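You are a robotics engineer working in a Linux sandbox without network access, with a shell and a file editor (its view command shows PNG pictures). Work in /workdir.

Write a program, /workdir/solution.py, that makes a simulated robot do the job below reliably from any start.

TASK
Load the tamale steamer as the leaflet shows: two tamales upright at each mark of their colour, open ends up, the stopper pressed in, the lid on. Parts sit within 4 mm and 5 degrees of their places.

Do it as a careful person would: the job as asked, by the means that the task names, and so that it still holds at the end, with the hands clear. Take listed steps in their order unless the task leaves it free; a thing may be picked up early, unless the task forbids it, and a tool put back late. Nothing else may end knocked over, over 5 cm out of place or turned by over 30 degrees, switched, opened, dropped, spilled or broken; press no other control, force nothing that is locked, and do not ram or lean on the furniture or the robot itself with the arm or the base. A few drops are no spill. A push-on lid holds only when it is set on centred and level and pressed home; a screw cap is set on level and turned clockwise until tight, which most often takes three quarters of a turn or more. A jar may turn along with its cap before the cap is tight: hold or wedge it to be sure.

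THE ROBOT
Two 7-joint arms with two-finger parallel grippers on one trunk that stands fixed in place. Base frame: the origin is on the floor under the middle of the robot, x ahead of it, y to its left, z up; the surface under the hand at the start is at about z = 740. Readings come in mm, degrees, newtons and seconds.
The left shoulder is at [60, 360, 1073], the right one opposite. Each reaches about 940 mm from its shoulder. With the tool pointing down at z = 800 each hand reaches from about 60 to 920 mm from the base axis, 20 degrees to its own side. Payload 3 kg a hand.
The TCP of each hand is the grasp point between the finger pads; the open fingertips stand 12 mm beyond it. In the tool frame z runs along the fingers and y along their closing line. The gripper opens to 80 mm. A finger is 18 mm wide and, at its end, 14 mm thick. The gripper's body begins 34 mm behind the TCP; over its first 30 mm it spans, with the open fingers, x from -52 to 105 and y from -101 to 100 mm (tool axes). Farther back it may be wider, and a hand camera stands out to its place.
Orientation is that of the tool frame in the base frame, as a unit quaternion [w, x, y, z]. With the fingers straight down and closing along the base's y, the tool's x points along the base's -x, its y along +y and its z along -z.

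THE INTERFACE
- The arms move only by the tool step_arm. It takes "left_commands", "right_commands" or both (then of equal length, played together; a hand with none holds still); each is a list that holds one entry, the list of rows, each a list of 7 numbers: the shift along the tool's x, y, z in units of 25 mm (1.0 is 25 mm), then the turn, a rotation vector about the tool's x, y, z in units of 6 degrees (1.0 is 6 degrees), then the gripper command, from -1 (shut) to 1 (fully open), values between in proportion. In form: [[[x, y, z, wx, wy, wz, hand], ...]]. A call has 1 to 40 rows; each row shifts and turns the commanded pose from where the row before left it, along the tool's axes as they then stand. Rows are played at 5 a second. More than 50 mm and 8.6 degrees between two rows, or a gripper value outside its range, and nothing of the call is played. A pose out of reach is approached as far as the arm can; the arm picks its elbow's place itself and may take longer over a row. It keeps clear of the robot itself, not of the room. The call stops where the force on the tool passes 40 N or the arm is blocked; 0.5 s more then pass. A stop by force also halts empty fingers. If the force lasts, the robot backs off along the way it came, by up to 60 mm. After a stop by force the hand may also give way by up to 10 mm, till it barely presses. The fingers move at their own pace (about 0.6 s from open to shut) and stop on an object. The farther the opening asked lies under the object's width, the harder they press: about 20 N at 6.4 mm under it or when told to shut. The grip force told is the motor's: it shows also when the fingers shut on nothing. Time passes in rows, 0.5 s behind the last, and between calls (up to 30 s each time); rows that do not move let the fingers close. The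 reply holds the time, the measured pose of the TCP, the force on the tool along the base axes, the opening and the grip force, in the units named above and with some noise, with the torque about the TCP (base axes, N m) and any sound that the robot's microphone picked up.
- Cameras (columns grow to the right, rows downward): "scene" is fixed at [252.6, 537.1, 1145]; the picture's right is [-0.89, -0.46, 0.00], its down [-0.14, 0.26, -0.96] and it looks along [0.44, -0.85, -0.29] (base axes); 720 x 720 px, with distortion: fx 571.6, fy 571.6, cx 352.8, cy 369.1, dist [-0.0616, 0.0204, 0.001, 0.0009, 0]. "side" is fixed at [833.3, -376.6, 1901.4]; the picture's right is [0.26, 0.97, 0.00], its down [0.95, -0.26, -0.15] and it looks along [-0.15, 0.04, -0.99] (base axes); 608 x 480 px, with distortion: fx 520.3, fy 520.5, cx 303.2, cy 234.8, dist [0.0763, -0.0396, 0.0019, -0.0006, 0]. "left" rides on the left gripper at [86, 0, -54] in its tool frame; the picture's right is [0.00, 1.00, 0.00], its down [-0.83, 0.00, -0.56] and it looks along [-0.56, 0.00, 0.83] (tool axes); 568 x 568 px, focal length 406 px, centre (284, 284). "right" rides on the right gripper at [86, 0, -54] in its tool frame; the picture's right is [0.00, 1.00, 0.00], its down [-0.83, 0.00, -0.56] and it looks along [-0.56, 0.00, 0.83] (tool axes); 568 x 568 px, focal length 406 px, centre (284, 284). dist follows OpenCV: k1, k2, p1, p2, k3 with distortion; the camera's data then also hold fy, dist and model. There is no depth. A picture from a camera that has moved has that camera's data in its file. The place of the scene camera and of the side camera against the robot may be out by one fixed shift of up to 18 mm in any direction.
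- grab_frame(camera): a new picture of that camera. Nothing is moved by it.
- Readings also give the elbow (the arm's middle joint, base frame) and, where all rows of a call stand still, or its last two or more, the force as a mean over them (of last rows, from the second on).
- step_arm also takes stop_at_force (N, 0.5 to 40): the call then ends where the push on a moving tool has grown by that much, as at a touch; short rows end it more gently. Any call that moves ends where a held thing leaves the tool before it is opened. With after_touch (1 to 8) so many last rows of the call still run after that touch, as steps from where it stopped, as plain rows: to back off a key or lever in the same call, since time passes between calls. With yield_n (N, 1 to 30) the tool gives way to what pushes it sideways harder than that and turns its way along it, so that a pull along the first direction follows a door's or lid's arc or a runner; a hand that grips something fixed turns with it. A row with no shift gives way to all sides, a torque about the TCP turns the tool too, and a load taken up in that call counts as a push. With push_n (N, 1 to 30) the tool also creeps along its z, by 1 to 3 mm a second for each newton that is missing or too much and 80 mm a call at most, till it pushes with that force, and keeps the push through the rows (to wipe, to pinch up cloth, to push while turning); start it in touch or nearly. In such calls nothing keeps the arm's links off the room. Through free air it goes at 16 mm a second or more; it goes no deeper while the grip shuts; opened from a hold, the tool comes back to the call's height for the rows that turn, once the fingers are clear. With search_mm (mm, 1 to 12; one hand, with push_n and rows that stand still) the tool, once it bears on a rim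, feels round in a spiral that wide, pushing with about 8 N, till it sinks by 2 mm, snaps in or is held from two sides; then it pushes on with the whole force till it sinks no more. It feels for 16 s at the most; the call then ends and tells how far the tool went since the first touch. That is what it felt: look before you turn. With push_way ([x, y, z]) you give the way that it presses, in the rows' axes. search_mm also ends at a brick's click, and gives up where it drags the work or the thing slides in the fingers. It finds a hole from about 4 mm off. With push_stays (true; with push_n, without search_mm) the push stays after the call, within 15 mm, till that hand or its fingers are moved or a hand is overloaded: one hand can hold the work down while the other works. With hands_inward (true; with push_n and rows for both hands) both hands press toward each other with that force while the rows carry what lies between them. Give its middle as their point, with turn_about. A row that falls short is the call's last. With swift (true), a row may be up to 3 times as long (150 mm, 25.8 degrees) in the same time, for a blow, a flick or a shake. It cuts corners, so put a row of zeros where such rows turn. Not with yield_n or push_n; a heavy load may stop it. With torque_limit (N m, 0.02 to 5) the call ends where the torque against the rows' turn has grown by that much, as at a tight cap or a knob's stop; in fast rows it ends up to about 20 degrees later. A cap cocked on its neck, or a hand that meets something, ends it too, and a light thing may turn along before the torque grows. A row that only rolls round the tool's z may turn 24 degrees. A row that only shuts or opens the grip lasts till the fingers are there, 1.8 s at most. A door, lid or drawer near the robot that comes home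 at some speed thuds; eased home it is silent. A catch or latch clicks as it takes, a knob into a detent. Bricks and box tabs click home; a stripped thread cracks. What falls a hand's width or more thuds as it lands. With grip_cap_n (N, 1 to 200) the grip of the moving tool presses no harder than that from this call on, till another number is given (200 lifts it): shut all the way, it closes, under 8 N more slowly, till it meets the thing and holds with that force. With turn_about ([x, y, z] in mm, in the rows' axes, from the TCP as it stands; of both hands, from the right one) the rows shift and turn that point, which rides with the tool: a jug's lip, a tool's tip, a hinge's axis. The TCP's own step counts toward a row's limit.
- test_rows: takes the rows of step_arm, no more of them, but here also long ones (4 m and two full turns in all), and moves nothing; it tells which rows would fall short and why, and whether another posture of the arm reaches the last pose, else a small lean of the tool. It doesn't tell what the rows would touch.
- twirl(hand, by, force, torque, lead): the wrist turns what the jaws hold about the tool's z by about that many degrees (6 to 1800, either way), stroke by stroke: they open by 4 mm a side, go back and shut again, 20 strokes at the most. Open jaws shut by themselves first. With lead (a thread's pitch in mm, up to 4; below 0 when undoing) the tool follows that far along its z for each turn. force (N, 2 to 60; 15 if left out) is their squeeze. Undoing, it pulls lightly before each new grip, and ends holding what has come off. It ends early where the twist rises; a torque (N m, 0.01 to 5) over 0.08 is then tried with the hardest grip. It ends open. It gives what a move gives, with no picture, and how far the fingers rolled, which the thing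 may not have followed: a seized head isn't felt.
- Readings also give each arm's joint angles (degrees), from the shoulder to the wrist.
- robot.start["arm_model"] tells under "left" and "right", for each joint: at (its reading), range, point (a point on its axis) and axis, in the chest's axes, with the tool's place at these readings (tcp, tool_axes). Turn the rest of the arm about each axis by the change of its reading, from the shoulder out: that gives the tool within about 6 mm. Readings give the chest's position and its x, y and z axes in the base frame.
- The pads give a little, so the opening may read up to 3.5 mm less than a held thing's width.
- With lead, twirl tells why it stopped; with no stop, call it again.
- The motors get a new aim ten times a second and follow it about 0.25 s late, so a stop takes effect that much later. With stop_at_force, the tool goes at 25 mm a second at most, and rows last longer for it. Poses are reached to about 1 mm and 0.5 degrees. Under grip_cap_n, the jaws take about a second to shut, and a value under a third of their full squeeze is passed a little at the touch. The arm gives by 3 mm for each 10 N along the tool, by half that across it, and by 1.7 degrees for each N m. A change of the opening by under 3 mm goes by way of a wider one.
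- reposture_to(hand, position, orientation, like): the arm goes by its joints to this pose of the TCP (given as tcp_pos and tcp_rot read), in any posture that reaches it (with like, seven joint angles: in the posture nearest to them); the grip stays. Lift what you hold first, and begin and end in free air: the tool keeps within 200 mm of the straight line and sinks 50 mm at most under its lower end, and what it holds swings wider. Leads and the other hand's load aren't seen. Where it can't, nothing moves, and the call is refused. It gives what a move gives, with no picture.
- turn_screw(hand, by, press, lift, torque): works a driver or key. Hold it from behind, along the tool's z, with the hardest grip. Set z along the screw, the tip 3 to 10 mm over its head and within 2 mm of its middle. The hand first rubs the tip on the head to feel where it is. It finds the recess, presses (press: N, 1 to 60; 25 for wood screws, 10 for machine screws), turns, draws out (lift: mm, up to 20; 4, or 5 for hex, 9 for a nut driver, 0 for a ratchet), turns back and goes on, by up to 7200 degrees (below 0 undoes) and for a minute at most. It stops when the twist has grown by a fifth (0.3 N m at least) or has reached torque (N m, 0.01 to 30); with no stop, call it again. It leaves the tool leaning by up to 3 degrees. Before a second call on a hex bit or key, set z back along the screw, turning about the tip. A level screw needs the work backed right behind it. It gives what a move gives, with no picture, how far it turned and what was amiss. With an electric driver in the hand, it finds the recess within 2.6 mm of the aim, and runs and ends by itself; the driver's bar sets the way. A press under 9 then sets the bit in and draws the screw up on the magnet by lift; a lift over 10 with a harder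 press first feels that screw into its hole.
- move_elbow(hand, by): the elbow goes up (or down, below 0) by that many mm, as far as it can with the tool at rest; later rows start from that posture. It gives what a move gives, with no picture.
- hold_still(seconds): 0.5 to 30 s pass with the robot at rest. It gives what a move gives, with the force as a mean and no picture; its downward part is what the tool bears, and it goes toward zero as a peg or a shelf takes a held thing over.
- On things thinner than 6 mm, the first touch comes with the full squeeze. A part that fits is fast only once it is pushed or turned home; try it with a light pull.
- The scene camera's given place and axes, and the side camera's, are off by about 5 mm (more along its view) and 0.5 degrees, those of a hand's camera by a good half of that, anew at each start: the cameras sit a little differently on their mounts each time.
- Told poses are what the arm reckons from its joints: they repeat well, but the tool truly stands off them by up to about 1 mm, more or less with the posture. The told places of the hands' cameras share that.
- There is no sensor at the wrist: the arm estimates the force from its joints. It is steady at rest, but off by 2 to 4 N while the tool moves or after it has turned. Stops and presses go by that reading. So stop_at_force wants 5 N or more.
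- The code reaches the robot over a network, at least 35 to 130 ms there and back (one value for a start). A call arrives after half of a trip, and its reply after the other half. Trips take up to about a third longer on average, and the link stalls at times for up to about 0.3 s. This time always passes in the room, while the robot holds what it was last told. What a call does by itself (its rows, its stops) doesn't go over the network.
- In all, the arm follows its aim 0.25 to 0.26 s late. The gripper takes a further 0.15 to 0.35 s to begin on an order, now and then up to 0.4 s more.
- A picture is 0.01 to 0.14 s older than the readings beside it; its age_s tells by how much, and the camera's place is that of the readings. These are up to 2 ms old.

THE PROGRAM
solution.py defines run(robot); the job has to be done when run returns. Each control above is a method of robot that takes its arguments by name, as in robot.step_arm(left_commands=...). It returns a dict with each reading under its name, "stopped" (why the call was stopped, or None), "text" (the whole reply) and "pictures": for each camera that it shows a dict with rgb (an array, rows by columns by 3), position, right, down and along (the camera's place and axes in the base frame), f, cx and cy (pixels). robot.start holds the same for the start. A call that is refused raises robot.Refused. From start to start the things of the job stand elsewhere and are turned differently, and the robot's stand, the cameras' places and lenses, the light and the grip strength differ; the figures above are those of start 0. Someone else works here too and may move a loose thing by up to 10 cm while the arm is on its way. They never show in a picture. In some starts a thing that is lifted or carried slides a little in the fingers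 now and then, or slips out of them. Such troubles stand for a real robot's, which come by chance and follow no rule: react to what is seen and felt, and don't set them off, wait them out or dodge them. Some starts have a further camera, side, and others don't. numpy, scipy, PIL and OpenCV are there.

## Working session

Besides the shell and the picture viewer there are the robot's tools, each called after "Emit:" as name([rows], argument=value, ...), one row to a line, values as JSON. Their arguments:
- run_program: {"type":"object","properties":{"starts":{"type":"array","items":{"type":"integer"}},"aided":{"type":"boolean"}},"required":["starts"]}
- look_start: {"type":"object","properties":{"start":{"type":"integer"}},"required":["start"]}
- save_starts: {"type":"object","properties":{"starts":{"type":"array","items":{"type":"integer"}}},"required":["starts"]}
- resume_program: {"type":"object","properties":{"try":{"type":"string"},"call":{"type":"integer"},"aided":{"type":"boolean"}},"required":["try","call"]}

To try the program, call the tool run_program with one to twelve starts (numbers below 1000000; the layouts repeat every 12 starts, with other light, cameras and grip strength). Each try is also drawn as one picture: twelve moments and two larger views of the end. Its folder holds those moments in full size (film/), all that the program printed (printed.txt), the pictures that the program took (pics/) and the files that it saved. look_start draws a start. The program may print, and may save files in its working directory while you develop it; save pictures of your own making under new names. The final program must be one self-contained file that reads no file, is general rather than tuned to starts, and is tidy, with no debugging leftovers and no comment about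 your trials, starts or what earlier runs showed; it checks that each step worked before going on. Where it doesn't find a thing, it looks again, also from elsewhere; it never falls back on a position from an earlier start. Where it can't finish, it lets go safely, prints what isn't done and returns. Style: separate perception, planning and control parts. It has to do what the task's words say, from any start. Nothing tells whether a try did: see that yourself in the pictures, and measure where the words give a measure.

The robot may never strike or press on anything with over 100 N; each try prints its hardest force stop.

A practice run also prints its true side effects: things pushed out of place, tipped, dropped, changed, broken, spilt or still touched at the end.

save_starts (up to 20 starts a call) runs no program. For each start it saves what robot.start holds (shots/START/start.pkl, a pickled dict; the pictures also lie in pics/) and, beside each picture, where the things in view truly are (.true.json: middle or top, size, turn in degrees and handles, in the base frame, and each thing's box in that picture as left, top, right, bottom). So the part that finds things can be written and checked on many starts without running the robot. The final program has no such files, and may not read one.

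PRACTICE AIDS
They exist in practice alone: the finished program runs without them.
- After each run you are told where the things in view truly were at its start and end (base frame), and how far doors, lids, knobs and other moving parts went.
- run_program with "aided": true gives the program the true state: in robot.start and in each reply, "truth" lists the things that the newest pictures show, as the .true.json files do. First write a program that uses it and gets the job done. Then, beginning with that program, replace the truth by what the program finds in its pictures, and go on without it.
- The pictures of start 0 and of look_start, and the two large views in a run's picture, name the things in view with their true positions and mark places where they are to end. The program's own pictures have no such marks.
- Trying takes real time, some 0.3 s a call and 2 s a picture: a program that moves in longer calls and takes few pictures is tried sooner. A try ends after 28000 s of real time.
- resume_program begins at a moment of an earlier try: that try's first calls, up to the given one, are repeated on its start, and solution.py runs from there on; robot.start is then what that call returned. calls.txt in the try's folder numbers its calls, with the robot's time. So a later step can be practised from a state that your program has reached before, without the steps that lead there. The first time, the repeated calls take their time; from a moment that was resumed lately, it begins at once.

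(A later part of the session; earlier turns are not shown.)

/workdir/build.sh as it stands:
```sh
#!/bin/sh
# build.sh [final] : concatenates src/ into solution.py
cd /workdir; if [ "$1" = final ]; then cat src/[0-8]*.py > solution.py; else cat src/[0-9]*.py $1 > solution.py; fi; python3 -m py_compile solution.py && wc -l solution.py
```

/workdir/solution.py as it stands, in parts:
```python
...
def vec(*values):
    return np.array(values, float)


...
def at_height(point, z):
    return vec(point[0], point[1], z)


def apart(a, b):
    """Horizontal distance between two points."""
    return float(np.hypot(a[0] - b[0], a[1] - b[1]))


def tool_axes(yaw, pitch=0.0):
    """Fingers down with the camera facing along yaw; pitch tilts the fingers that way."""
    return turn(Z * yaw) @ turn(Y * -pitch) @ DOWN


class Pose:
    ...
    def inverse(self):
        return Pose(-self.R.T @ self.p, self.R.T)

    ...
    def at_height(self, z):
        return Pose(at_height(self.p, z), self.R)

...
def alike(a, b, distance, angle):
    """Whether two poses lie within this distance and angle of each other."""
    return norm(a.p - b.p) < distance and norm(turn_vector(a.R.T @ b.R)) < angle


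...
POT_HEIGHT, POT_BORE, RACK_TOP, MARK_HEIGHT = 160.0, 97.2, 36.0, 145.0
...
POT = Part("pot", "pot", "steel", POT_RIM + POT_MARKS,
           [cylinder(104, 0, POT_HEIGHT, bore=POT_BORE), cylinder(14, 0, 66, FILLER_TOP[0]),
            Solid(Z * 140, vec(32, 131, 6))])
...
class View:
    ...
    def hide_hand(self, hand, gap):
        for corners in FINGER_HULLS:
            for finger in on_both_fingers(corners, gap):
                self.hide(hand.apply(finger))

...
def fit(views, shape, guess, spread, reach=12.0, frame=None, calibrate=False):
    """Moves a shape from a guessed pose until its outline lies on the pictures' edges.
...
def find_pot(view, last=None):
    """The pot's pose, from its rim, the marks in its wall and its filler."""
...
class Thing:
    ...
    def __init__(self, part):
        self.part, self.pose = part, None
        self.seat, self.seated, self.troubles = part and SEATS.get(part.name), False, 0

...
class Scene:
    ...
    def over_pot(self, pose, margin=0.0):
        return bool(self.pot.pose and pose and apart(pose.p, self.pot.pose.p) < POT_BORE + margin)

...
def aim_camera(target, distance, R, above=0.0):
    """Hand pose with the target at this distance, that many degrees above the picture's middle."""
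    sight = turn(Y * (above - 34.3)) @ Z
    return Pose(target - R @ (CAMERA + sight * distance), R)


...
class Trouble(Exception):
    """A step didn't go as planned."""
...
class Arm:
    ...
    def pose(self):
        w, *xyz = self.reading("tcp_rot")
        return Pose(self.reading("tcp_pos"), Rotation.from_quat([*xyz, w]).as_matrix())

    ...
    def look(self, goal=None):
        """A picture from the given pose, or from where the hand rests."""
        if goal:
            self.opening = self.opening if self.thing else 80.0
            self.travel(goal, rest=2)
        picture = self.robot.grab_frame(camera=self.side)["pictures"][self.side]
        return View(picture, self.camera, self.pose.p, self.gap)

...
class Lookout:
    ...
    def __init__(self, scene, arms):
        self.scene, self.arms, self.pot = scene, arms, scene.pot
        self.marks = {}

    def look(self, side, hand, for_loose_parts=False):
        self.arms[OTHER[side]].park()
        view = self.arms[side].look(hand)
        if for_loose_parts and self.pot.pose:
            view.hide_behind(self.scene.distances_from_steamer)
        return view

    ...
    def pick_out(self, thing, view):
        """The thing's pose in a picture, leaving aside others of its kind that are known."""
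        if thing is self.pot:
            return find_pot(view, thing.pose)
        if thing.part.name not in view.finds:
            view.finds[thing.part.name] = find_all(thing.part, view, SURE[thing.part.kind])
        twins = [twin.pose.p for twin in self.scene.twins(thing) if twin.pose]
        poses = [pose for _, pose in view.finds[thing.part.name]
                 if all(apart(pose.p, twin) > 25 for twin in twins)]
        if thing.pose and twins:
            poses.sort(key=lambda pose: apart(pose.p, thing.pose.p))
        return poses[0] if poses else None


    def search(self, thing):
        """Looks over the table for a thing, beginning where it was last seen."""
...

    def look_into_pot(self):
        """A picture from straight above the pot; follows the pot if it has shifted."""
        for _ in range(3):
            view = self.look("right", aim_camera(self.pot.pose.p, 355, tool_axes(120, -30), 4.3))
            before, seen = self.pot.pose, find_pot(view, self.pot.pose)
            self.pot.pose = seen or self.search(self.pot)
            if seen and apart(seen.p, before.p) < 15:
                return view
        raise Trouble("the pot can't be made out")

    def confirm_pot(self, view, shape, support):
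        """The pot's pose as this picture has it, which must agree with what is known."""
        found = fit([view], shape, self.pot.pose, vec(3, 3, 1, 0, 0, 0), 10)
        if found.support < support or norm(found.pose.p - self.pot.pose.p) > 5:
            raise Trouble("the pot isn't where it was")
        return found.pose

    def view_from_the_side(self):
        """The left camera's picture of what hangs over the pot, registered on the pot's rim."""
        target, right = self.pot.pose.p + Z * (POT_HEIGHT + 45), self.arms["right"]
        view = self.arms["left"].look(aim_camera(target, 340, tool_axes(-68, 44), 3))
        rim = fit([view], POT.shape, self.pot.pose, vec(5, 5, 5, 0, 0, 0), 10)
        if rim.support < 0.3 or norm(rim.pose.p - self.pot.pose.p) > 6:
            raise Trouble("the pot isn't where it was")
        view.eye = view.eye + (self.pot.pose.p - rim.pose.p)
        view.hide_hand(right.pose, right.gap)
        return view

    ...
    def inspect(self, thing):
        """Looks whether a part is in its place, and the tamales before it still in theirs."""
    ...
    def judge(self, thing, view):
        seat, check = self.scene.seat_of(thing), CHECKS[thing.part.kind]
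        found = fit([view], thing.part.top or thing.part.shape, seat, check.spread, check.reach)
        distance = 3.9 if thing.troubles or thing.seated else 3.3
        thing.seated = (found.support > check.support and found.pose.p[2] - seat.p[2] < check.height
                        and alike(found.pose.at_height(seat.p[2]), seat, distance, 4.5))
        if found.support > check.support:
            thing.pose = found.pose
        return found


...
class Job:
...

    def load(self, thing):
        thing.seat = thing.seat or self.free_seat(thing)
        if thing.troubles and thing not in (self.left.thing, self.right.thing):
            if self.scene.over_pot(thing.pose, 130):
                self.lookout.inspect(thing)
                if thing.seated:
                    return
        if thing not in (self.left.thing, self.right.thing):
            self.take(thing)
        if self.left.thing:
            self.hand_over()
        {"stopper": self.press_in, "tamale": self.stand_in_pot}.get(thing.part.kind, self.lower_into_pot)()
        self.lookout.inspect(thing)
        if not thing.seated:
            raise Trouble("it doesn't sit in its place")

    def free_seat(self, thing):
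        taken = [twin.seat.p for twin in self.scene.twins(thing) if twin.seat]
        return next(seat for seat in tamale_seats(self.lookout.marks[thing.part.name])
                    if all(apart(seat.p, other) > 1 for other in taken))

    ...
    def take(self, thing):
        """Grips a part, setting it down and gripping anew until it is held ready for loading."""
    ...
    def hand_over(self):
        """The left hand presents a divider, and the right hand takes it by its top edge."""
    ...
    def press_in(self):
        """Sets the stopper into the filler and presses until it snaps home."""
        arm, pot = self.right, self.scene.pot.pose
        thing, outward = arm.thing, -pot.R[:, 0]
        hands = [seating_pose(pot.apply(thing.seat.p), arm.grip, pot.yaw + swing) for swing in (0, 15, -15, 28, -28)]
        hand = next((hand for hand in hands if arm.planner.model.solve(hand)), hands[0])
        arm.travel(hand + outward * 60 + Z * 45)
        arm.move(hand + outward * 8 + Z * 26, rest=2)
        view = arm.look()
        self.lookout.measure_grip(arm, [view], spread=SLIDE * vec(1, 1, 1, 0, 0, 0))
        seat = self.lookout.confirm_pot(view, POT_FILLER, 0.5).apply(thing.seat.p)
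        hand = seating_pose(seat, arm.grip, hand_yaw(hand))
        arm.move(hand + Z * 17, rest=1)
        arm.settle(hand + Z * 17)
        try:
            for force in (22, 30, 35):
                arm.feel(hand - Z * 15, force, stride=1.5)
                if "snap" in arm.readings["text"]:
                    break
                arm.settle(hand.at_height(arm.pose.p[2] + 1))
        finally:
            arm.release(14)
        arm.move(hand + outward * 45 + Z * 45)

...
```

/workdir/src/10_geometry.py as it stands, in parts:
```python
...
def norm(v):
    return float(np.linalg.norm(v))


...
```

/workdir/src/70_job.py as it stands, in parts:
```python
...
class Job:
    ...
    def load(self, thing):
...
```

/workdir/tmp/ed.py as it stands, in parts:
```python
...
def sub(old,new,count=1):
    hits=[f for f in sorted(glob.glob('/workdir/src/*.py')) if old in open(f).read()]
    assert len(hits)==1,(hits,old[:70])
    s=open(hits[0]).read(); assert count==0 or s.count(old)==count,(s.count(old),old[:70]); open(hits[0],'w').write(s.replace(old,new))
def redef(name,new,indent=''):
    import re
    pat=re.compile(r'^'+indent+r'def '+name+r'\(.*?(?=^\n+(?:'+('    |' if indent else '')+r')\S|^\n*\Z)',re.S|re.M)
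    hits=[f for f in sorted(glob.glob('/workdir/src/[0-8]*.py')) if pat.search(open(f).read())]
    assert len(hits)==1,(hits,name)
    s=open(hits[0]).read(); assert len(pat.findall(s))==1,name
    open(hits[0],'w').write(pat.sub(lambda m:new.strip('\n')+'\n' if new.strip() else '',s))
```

```bash
cd /workdir; cat src/90_dev.py; cat tmp/x.py; cat tmp/p.sh; cat tmp/ed.py; cat tmp/lib.py
```

```text
# ---- DEV ----
import pickle as _pk, traceback as _tb, sys as _sys
np.set_printoptions(precision=1, suppress=True)
LOG = []; _S = {'n': 0, 'truth': [], 'drop': None}; STATE = None; DROP = None; LIMIT = 2600
_NAMES = {'stopper': 'stopper', 'rack': 'steaming rack', 'lid': 'steamer lid', 'wide divider': 'wide', 'narrow divider': 'narrow', 'banana leaf tamale': 'banana', 'corn husk tamale': 'corn husk'}
def _say(*a): print('  [%d %.0f]' % (_S['n'], _S.get('t', 0)), *a)
def _vs(thing):
    part, pose = thing.part, thing.pose
    c = pose.apply(Z * {'rack': 29, 'lid': 26}.get(part.name, 0))
    T = [t for t in _S['truth'] or [] if _NAMES[part.name] in t['name']]
    s = '%s %s yaw %.0f tilt %.1f' % (part.name[:6], c, pose.yaw, pose.tilt)
    if T:
        t = min(T, key=lambda t: norm(t['centre'] - c)); s += ' %s %s (%s %s)' % ('ERR' if norm(c - t['centre']) > 3.2 else 'err', c - t['centre'], t['yaw'], t['tilt'])
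    return s
class _Robot:
    def __init__(s, r): s.r = r; s.start = r.start; s.Refused = r.Refused
    def __getattr__(s, k):
        def f(**kw):
            if _S.get('t', 0) > LIMIT: raise SystemError('time limit')
            h = 'left' if 'left_commands' in kw or kw.get('hand') == 'left' else 'right'
            arm = _S['job'].arms[h] if 'job' in _S else None; fake = False
            if k == 'step_arm' and _S['drop'] and _S['drop'][0] == h and arm.thing:
                rows = kw[h + '_commands'][0]; p = arm.pose; n = 0
                for r in rows:
                    p = p * Pose(vec(*r[:3]) * 25, turn(vec(*r[3:6]) * 6)); _S['drop'][2] += norm(r[:3]) * 25
                    if _S['drop'][1](p.p, _S['drop'][2]): break
                    n += 1
                if n < len(rows):
                    rows = rows + [[0] * 6 + [-1]] * 4; fake = True; _S['drop'] = None
                    kw = {h + '_commands': [(rows[:n] + [r[:6] + [(arm.gap + 16) / 40 - 1] for r in rows[n:n + 4]] + [[0] * 6 + [(arm.gap + 16) / 40 - 1]] * 2)[:40]]}
            r = getattr(s.r, k)(**kw); _S['n'] += 1; _S['t'] = r.get('t', _S.get('t', 0))
            if fake: r = dict(r, stopped='left the tool'); _say('FAKE DROP', r[h + '_tcp_pos'])
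            if k == 'grab_frame': _S['truth'] = r.get('truth')
            else:
                ex = [l[:110] for l in r['text'].split('\n') if not l.startswith(('left_', 'right_', 'chest', 't:', 'truth')) and 'joints allow' not in l and 'as was asked' not in l and 'stops so far' not in l]
                if ex or kw.get('stop_at_force', 0) > 12: _say('!!', k, h, r[h + '_tcp_pos'], r[h + '_ft_force'], np.round(r[h + '_joint angles']) if ex and 'snap' not in ex[0] else '', ex)
            return r
        return f
def _wrap(cls, name, after=None, before=None):
    old = getattr(cls, name)
    def new(self, *a, **k):
        before and before(self, *a, **k); r = old(self, *a, **k); after and after(self, r, *a, **k); return r
    setattr(cls, name, new)
def _looked(arm, v, *a, **k):
    st = [f.name for f in _tb.extract_stack() if f.name not in ('new', '_looked', '<lambda>', '<listcomp>', 'look')]; j = _S['job']
    LOG.append(dict(label=st[-1], step=_S.get('step'), n=_S['n'], cams={a.side: (a.camera.on_hand.p, a.camera.on_hand.R, a.camera.tint, a.camera.mount) for a in (j.left, j.right)}, cam=arm.side, truth=_S['truth'], camera=(arm.camera.on_hand.p, arm.camera.on_hand.R, arm.camera.tint, arm.camera.mount),
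        things=[(t.part.name, t.pose.p, t.pose.R, t.seated) for t in j.scene.things if t.pose], full=[(t.pose and (t.pose.p, t.pose.R), t.seat and (t.seat.p, t.seat.R), t.seated, t.troubles) for t in j.scene.things],
        tray=j.scene.tray.part and [tuple(s) for s in j.scene.tray.part.solids], read={k: x for k, x in arm.readings.items() if k.startswith(('left_', 'right_'))}))
_wrap(Arm, 'look', _looked)
def _located(j, r, t, *a):
    s = j.make_out(t, r, t.pose)[0]
    if 'ERR' in _vs(t) or s < .74 or t.troubles: _say('locate', _vs(t), 'score %.2f' % s)
_wrap(Lookout, 'locate', _located)
_wrap(Lookout, 'search', before=lambda j, t: _say('search', t.part.name))
_wrap(Job, 'drag', before=lambda j, t: _say('drag', _vs(t)))
_wrap(Lookout, 'measure_grip', lambda j, r, arm, views, *a, **k: ('ERR' in _vs(arm.thing) or arm.thing.troubles) and _say('grip', _vs(arm.thing), arm.grip.p, 'sup %.2f' % fit(views, arm.thing.part.shape, arm.thing.pose, np.zeros(6), 0).support))
_wrap(Lookout, 'calibrate', lambda j, r: _say('pot', j.pot.pose.p, round(j.pot.pose.yaw, 1), j.arms['right'].camera.mount, j.marks.values(), [t.part.name for t in j.scene.things if t.part and not t.pose]))
_wrap(Lookout, 'confirm_pot', lambda j, r, v, s, *a: norm(r.p - j.pot.pose.p) > 2 and _say('confirm', r.p - j.pot.pose.p, 'sup %.2f' % fit([v], s, r, np.zeros(6), 0).support))
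def _judged(j, f, t, v):
    d = j.scene.seat_of(t).inverse() * f.pose
    if t is _S['thing'] or not t.seated: _say('judge', t.part.name[:6], t.seated, d.p, turn_vector(d.R), 'sup %.2f' % f.support, 'pot', j.pot.pose.p, round(j.pot.pose.yaw, 1), _vs(t).split('tilt')[1] if t.pose else '')
_wrap(Lookout, 'judge', _judged)
_wrap(Lookout, 'make_out_askew', lambda j, r, t, v, rad: _say('askew', rad, '%.2f' % r[0], r[1] and (r[1].p, round(r[1].tilt))))
def _closed(arm, r, t, w):
    n = DROP and DROP(arm, t); _S['drop'] = n and [arm.side, n, 0]
_wrap(Arm, 'close_on', _closed)
def _begin(j, t): _S['step'] = t.part.name; _S['thing'] = t; _say('STEP', t.part.name, t.troubles or '')
_wrap(Job, 'load', before=_begin)
_init = Job.__init__
def _init2(j, robot):
    if STATE:
        _S['n'] = STATE['n']; robot.start = dict(robot.start); robot.start.setdefault('arm_model', STATE['arm_model'])
        if 'left_tcp_pos' not in robot.start: robot.start.update(robot.hold_still(seconds=.5))
        robot.start['pictures'] = {c: robot.grab_frame(camera=c)['pictures'][c] for c in ('left', 'right')}
    _init(j, robot); _S['job'] = j
    if STATE:
        for a in (j.left, j.right):
            c = STATE['cams'][a.side]; a.camera = Camera(Pose(c[0], c[1]), c[2], c[3]); a.opening = a.gap
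        j.scene.tray.part = Part('tray', 'fixture', 'blue', [], [Solid(*s) for s in STATE['tray']])
        for t, (p, s, t.seated, t.troubles) in zip(j.scene.things, STATE['full']): t.pose, t.seat = p and Pose(*p), s and Pose(*s)
        j.lookout.marks = {GREEN_TAMALE.name: [135, 315], CORN_TAMALE.name: [45, 225]}
        j.survey = lambda: True
Job.__init__ = _init2
_run = run
def run(robot):
    try: _run(_Robot(robot))
    except Exception: _tb.print_exc(file=_sys.stdout)
    _pk.dump(LOG, open('log.pkl', 'wb')); print('\n' * 2500)
SEED=1; RATE=dict(stopper=.8,disc=.3,divider=.35,tamale=.45)

LIMIT = 3300
def DROP(arm, t):
    _rng = _S.setdefault('rng', np.random.default_rng(SEED + int(_S['job'].scene.lid.pose.p[0]) if _S['job'].scene.lid.pose else SEED))
    pot = _S['job'].scene.pot.pose.p; k = t.part.kind; u = _rng.uniform()
    if t.troubles > 1 or _rng.uniform() > RATE[k]: return None
    if k == 'tamale' and nearest_rest(t.pose) == 0: return lambda p, s: apart(p, pot) < 55 + 90 * u and p[2] > 900
    if k == 'tamale' and t.pose.p[1] > -350: return None
    return lambda p, s: s > 40 + 330 * u
#!/bin/sh
# p.sh RUN [grep pattern]
for d in /workdir/runs/$1*; do echo "== $d"; grep -v '^$' $d/printed.txt | grep -E "${2:-.}" | cut -c1-${3:-200}; done
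import glob
def sub(old,new,count=1):
    hits=[f for f in sorted(glob.glob('/workdir/src/*.py')) if old in open(f).read()]
    assert len(hits)==1,(hits,old[:70])
    s=open(hits[0]).read(); assert count==0 or s.count(old)==count,(s.count(old),old[:70]); open(hits[0],'w').write(s.replace(old,new))
def redef(name,new,indent=''):
    import re
    pat=re.compile(r'^'+indent+r'def '+name+r'\(.*?(?=^\n+(?:'+('    |' if indent else '')+r')\S|^\n*\Z)',re.S|re.M)
    hits=[f for f in sorted(glob.glob('/workdir/src/[0-8]*.py')) if pat.search(open(f).read())]
    assert len(hits)==1,(hits,name)
    s=open(hits[0]).read(); assert len(pat.findall(s))==1,name
    open(hits[0],'w').write(pat.sub(lambda m:new.strip('\n')+'\n' if new.strip() else '',s))
import glob,json,pickle,os,sys
for _f in sorted(glob.glob('/workdir/src/[0-8]*.py')): exec(compile(open(_f).read(),_f,'exec'))
np.set_printoptions(precision=2,suppress=True,linewidth=170)
from data import shots,tr
from geo import load,grid
def q2R(q): return Rotation.from_quat([*q[1:],q[0]]).as_matrix()
MOUNT={}; TINT={}
if os.path.exists('/workdir/tmp/mounts.pkl'): MOUNT=pickle.load(open('/workdir/tmp/mounts.pkl','rb'))
CONST=Pose([86,0,-54],turn(turn_vector(np.array([[0,-.826,-.5636],[1,0,0],[0,-.5636,.826]]))))
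def V(e,hide=True):
    run=e['file'].split('/')[-3]; h=e['cam']; r=e['read']
    if 'camera' in e:
        c=e['camera']; v=View(load(e['file']),Camera(Pose(c[0],c[1]),c[2],c[3]),r[h+'_tcp_pos'],r[h+'_finger_gap']); v.e=e
        v.things=[(n,Pose(p,R),s) for n,p,R,s in e['things']]; v.th={n:p for n,p,s in v.things}; return v
    if (run,h) not in TINT: TINT[run,h]=table_tint([load(s['file']) for s in shots(run) if s['cam']==h][:2])
    v=View(load(e['file']),Camera(CONST,TINT[run,h],MOUNT.get((run,h),np.zeros(6))),r[h+'_tcp_pos'],r[h+'_finger_gap']); v.e=e; return v
def views(run,label,hide=True): return [V(e,hide) for e in shots(run,label)]
def draw(v,items=(),sc=1,crop=None,size=450):
    im=v.rgb[...,::-1].astype(np.uint8).copy(); o=np.zeros(2)
    edge=v.clear^ndimage.binary_erosion(v.clear); im[edge]=(255,255,0)
    if crop:
        px=np.vstack([v.project(p.apply(q.corners)) for s,p in items for q in s]).clip(0,567); c=(px.max(0)+px.min(0))/2; w=(px.max(0)-px.min(0)).max()+24; o=c-w/2; sc=size/w
    else: size=int(568*sc)
    im=cv2.warpAffine(im,np.array([[sc,0,-o[0]*sc],[0,sc,-o[1]*sc]]),(size,size),flags=cv2.INTER_CUBIC)
    for s,p in items:
        P,n,off,st,_=match_outline(v,s,p,2.5)
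        for u,g in zip((v.project(P)-o)*sc,(abs(off)<1.3)&(st>.02)): cv2.circle(im,(int(u[0]*8),int(u[1]*8)),6,(0,255,0) if g else (255,0,255),-1,cv2.LINE_AA,3)
    return im
def ortho(v,pose,x0,y0,w,h,s,step=10):
    A,B=np.meshgrid(x0+np.arange(int(w*s))/s,y0+np.arange(int(h*s))/s)
    uv=v.project(pose.apply(np.stack([A,B,0*A],-1))).astype(np.float32)
    return grid(cv2.remap(v.rgb,uv,None,cv2.INTER_CUBIC).clip(0,255).astype(np.uint8)[...,::-1].copy(),s,x0,y0,step)
def mont(ims,cols,out='m.png'):
    H=max(i.shape[0] for i in ims); W=max(i.shape[1] for i in ims)
    ims=[cv2.copyMakeBorder(i,0,H-i.shape[0],0,W-i.shape[1],0) for i in ims]
    while len(ims)%cols: ims.append(ims[0]*0)
    cv2.imwrite('/workdir/tmp/'+out,np.vstack([np.hstack(ims[i:i+cols]) for i in range(0,len(ims),cols)]))
RUNS=['007_start0','008_start14','008_start21']
from scipy.optimize import least_squares
def sdist(v,corners,px):
    H=cv2.convexHull(v.project(corners).astype(np.float32),returnPoints=False)[:,0]; H=v.project(corners)[H]
    d=np.roll(H,-1,0)-H; L=np.hypot(*d.T); k=L>1e-3; n=d[k][:,::-1]*[1,-1]/L[k,None]
    return ((px[:,None]-H[k][None])*n).sum(2).max(1)
def tune(make,x,sig,samples,rounds=(6,4,3,2.5)):
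    # samples: list of [views,pose,spread]; make(x,view)->shape
    x=np.array(x,float); x0=x.copy(); sig=np.broadcast_to(np.array(sig,float),x.shape)
    for w in rounds:
        obs=[]
        for s in samples:
            o=[]
            for v in s[0]:
                sh=make(x,v); keep=v.clear.copy()
                for i,pc in enumerate(sh):
                    P,n,off,st,_=match_outline(v,[pc],s[1],w); k=st>.02
                    if k.any(): o.append((v,i,(v.project(P)+n*off[:,None])[k]))
                    if pc.hides: v.hide(s[1].apply(pc.corners))
                v.clear=keep
            obs.append(o)
        def res(x,s,o,d):
            pose=Pose(s[1].p+d[:3],turn(d[3:])@s[1].R); sh={id(v):make(x,v) for v in s[0]}
            return np.concatenate([sdist(v,pose.apply(sh[id(v)][i].corners),px) for v,i,px in o])
        n=len(x); N=n+6*len(samples); Js=[];rs=[]
        for k,(s,o) in enumerate(zip(samples,obs)):
            r=res(x,s,o,np.zeros(6)); J=np.zeros((len(r),N))
            for i in range(n): J[:,i]=(res(x+np.eye(n)[i]*.02,s,o,np.zeros(6))-r)/.02*sig[i]
            for i in range(6):
                if s[2][i]: J[:,n+6*k+i]=(res(x,s,o,np.eye(6)[i]*.02)-r)/.02*s[2][i]
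            Js.append(J); rs.append(r)
        J=np.vstack(Js); r=np.concatenate(rs); d=np.zeros(N); pr=np.concatenate([(x-x0)/sig,np.zeros(N-n)])
        for t in (1,.5,.3,.25,.25):
            Wt=J.T/(1+((r+J@d)/(w*t))**2)**2*.1; d=-np.linalg.solve(Wt@J+np.eye(N),Wt@r+pr)
        x=x+d[:n]*sig
        for k,s in enumerate(samples):
            e=d[n+6*k:n+6*k+6]*s[2]; s[1]=Pose(s[1].p+e[:3],turn(e[3:])@s[1].R)
    print('tuned',x.round(2).tolist(),'med',np.median(abs(r+J@d)).round(2)); return x
```

```bash
cd /workdir; ls runs | tr '\n' ' '; cat > tmp/t8.py <<'E'
import pickle,glob,numpy as np,sys
for f in sorted(glob.glob('/workdir/runs/%s*/log.pkl'%(sys.argv[1] if len(sys.argv)>1 else ''))):
    L=pickle.load(open(f,'rb')); last={}; out=[]
    for e in L:
        for t in e.get('truth') or []:
            n=t['name']; c=np.array(t['centre'])
            if n in last and np.linalg.norm(c-last[n][0])>12 and not last[n][1]:
                if abs(c[2]-last[n][0][2])<3: out.append((n[:24],e.get('n'),e.get('step'),last[n][0].round().tolist()[:2],c.round().tolist()[:2]))
                last[n]=(c,True)
            last.setdefault(n,(c,False))
    out=[o for o in out if np.hypot(o[3][0]-o[4][0],o[3][1]-o[4][1])<125]
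    if out: print(f.split('/')[-2],out[:4])
E
python3 tmp/t8.py 2>&1 | cut -c1-330 | tail -20
```

```text
002_start0 003_start1 004_start1 005_start1 006_start1 007_start0 008_start14 008_start16 008_start21 010_start0 010_start14 010_start21 011_start0 011_start14 011_start21 012_start0 012_start14 012_start21 013_start14 013_start21 014_start14 014_start21 015_start14 016_start14 017_start10 017_start21 018_start10 019_start21 007_start0 [('steamer lid', None, None, [897.0, -59.0], [807.0, -43.0])]
011_start0 [('filler stopper', 29, 'stopper', [481.0, -144.0], [503.0, -177.0])]
011_start21 [('steaming rack', 66, 'rack', [396.0, -89.0], [499.0, -61.0])]
012_start21 [('steaming rack', 60, 'rack', [396.0, -89.0], [480.0, -127.0])]
014_start21 [('steamer lid', 581, 'lid', [875.0, -20.0], [809.0, -4.0])]
017_start10 [('steamer lid', 645, 'lid', [861.0, -11.0], [806.0, 1.0])]
017_start21 [('steamer lid', 665, 'lid', [875.0, -20.0], [807.0, -16.0])]
018_start10 [('steamer pot', 81, 'stopper', [746.0, -240.0], [734.0, -235.0]), ('steaming rack', 105, 'rack', [434.0, -112.0], [409.0, -144.0])]
```

```bash
cd /workdir/tmp; cat > e.py <<'E'
from ed import *
redef('load','''
    def load(self, thing):
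        thing.seat = thing.seat or self.free_seat(thing)
        if self.lookout.pot_in_doubt:
            self.lookout.look_into_pot()
        if thing not in (self.left.thing, self.right.thing):
            if thing.troubles and self.scene.over_pot(thing.pose, 90):
                with suppress(Trouble):
                    self.lookout.inspect(thing)
            if thing.seated:
                return
            self.take(thing)
        if self.left.thing:
            self.hand_over()
        {"stopper": self.press_in, "tamale": self.stand_in_pot}.get(thing.part.kind, self.lower_into_pot)()
        self.lookout.inspect(thing)
        if not thing.seated:
            raise Trouble("it doesn't sit in its place")
''','    ')
sub('''        self.marks = {}
''','''        self.marks, self.pot_in_doubt = {}, False
''')
redef('look_into_pot','''
    def look_into_pot(self):
        """A picture from straight above the pot; follows the pot if it has shifted."""
        distance = 425 if self.arms["right"].thing else 355
        for _ in range(3):
            view = self.look("right", aim_camera(self.pot.pose.p, distance, tool_axes(120, -30), 4.3))
            before, seen = self.pot.pose, find_pot(view, self.pot.pose)
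            self.pot.pose = seen or self.search(self.pot)
            for thing in self.scene.parts:
                if thing.seated:
                    thing.pose = self.pot.pose * before.inverse() * thing.pose
            if seen and apart(seen.p, before.p) < 15:
                self.pot_in_doubt = False
                return view
        raise Trouble("the pot can't be made out")
''','    ')
redef('confirm_pot','''
    def confirm_pot(self, view, shape, support, spread=vec(3, 3, 1, 0, 0, 0)):
        """The pot's pose as this picture has it, which must agree with what is known."""
        found = fit([view], shape, self.pot.pose, spread, 10)
        if found.support < support or norm(found.pose.p - self.pot.pose.p) > 5.5:
            self.pot_in_doubt = True
            raise Trouble("the pot isn't where it was")
        return found.pose
''','    ')
redef('view_from_the_side','''
    def view_from_the_side(self):
        """The left camera's picture of what hangs over the pot, registered on the pot's rim."""
        target, right = self.pot.pose.p + Z * (POT_HEIGHT + 45), self.arms["right"]
        view = self.arms["left"].look(aim_camera(target, 340, tool_axes(-68, 44), 3))
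        view.eye += self.pot.pose.p - self.confirm_pot(view, POT.shape, 0.3, vec(5, 5, 5, 0, 0, 0)).p
        view.hide_hand(right.pose, right.gap)
        return view
''','    ')
sub('''                if "snap" in arm.readings["text"]:
                    break
''','''                thing.snapped = "snap" in arm.readings["text"]
                if thing.snapped:
                    break
''')
sub('''        self.part, self.pose = part, None
''','''        self.part, self.pose, self.snapped = part, None, False
''')
sub('''        thing.seated = (found.support > check.support and found.pose.p[2] - seat.p[2] < check.height
                        and alike(found.pose.at_height(seat.p[2]), seat, distance, 4.5))
        if found.support > check.support:
            thing.pose = found.pose
''','''        shows = found.support > check.support
        thing.seated = thing.snapped or (shows and found.pose.p[2] - seat.p[2] < check.height
                                         and alike(found.pose.at_height(seat.p[2]), seat, distance, 4.5))
        if shows:
            thing.pose = found.pose
''')
sub('''        return poses[0] if poses else None


''','''        return poses[0] if poses else None

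''')
E
python3 e.py; cd ..; ./build.sh tmp/x.py; grep -c DROP solution.py
```

```text
1961 solution.py
4
```

Emit:
run_program(starts=[10,14], aided=true)

```text
start 10: the program ran to its end; ended at 580 s after 235 calls; force stops 0; side effects: none; picture: runs/020_start10/film.png
truly, at the start (base frame, mm): steaming rack middle [434.0, -112.0, 769.0], turned -22.0 degrees; wide divider middle [789.0, 161.0, 788.0], turned 25.0 degrees; narrow divider middle [769.0, 205.0, 788.0], turned 25.0 degrees; banana leaf tamale middle [610.0, -431.0, 760.0], turned -87.0 degrees; banana leaf tamale middle [741.0, -502.0, 760.0], turned -91.0 degrees; corn husk tamale middle [611.0, -501.0, 760.0], turned -88.0 degrees; corn husk tamale middle [613.0, -641.0, 760.0], turned -90.0 degrees; banana leaf tamale middle [612.0, -569.0, 760.0], turned -87.0 degrees; banana leaf tamale middle [743.0, -640.0, 760.0], turned -91.0 degrees; corn husk tamale middle [740.0, -430.0, 760.0], turned -88.0 degrees; corn husk tamale middle [742.0, -570.0, 760.0], turned -90.0 degrees; steamer lid middle [861.0, -11.0, 766.0], turned -86.0 degrees; filler stopper middle [586.0, -175.0, 754.0], turned 82.0 degrees; cone strainer middle [160.0, -645.0, 765.0], turned -180.0 degrees; steamer pot middle [747.0, -240.0, 820.0], turned -90.0 degrees; divider holder middle [779.0, 183.0, 751.0], turned 25.0 degrees
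truly, at the end (base frame, mm): steaming rack middle [779.0, -221.0, 773.0], turned 5.0 degrees; wide divider middle [509.0, -67.0, 741.0], turned 179.0 degrees; narrow divider middle [769.0, 205.0, 788.0], turned 25.0 degrees; banana leaf tamale middle [610.0, -431.0, 760.0], turned -87.0 degrees; banana leaf tamale middle [741.0, -502.0, 760.0], turned -91.0 degrees; corn husk tamale middle [611.0, -501.0, 760.0], turned -88.0 degrees; corn husk tamale middle [613.0, -641.0, 760.0], turned -90.0 degrees; banana leaf tamale middle [612.0, -569.0, 760.0], turned -87.0 degrees; banana leaf tamale middle [743.0, -640.0, 760.0], turned -91.0 degrees; corn husk tamale middle [740.0, -430.0, 760.0], turned -88.0 degrees; corn husk tamale middle [742.0, -570.0, 760.0], turned -90.0 degrees; steamer lid middle [861.0, -11.0, 766.0], turned -86.0 degrees; filler stopper middle [658.0, -255.0, 792.0], turned -150.0 degrees; crank nut middle [545.0, 380.0, 748.0], turned -90.0 degrees; mill crank middle [547.0, 493.0, 777.0], turned -87.0 degrees; corn hopper middle [650.0, 370.0, 767.0], turned -90.0 degrees

start 14: the program ran to its end; ended at 2231 s after 1179 calls; force stops 0; side effects: none; picture: runs/020_start14/film.png
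truly, at the start (base frame, mm): steaming rack middle [459.0, -214.0, 769.0], turned 179.0 degrees; wide divider middle [617.0, 116.0, 788.0], turned -36.0 degrees; narrow divider middle [645.0, 155.0, 788.0], turned -36.0 degrees; banana leaf tamale middle [539.0, -436.0, 760.0], turned -92.0 degrees; banana leaf tamale middle [663.0, -518.0, 760.0], turned -96.0 degrees; corn husk tamale middle [534.0, -506.0, 760.0], turned -93.0 degrees; corn husk tamale middle [524.0, -645.0, 760.0], turned -95.0 degrees; banana leaf tamale middle [529.0, -574.0, 760.0], turned -92.0 degrees; banana leaf tamale middle [653.0, -656.0, 760.0], turned -96.0 degrees; corn husk tamale middle [669.0, -446.0, 760.0], turned -93.0 degrees; corn husk tamale middle [659.0, -586.0, 760.0], turned -95.0 degrees; steamer lid middle [852.0, -1.0, 766.0], turned -89.0 degrees; filler stopper middle [551.0, -51.0, 754.0], turned 46.0 degrees; divider holder middle [631.0, 136.0, 751.0], turned -36.0 degrees
truly, at the end (base frame, mm): steaming rack middle [769.0, -239.0, 773.0], turned -170.0 degrees; wide divider middle [769.0, -240.0, 816.0], turned 90.0 degrees; narrow divider middle [769.0, -240.0, 816.0], turned 179.0 degrees; banana leaf tamale middle [712.0, -216.0, 828.0], turned -45.0 degrees; banana leaf tamale middle [745.0, -182.0, 828.0], turned 135.0 degrees; corn husk tamale middle [534.0, -506.0, 760.0], turned -93.0 degrees; corn husk tamale middle [524.0, -645.0, 760.0], turned -95.0 degrees; banana leaf tamale middle [823.0, -266.0, 828.0], turned 135.0 degrees; banana leaf tamale middle [442.0, -59.0, 761.0], turned 150.0 degrees; corn husk tamale middle [670.0, -446.0, 760.0], turned -94.0 degrees; corn husk tamale middle [659.0, -583.0, 760.0], turned -96.0 degrees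; steamer lid middle [852.0, -1.0, 766.0], turned -89.0 degrees; filler stopper middle [644.0, -239.0, 792.0], turned 141.0 degrees; crank nut middle [545.0, 380.0, 748.0], turned -90.0 degrees; mill crank middle [547.0, 493.0, 777.0], turned -87.0 degrees; corn hopper middle [650.0, 370.0, 767.0], turned -90.0 degrees
```

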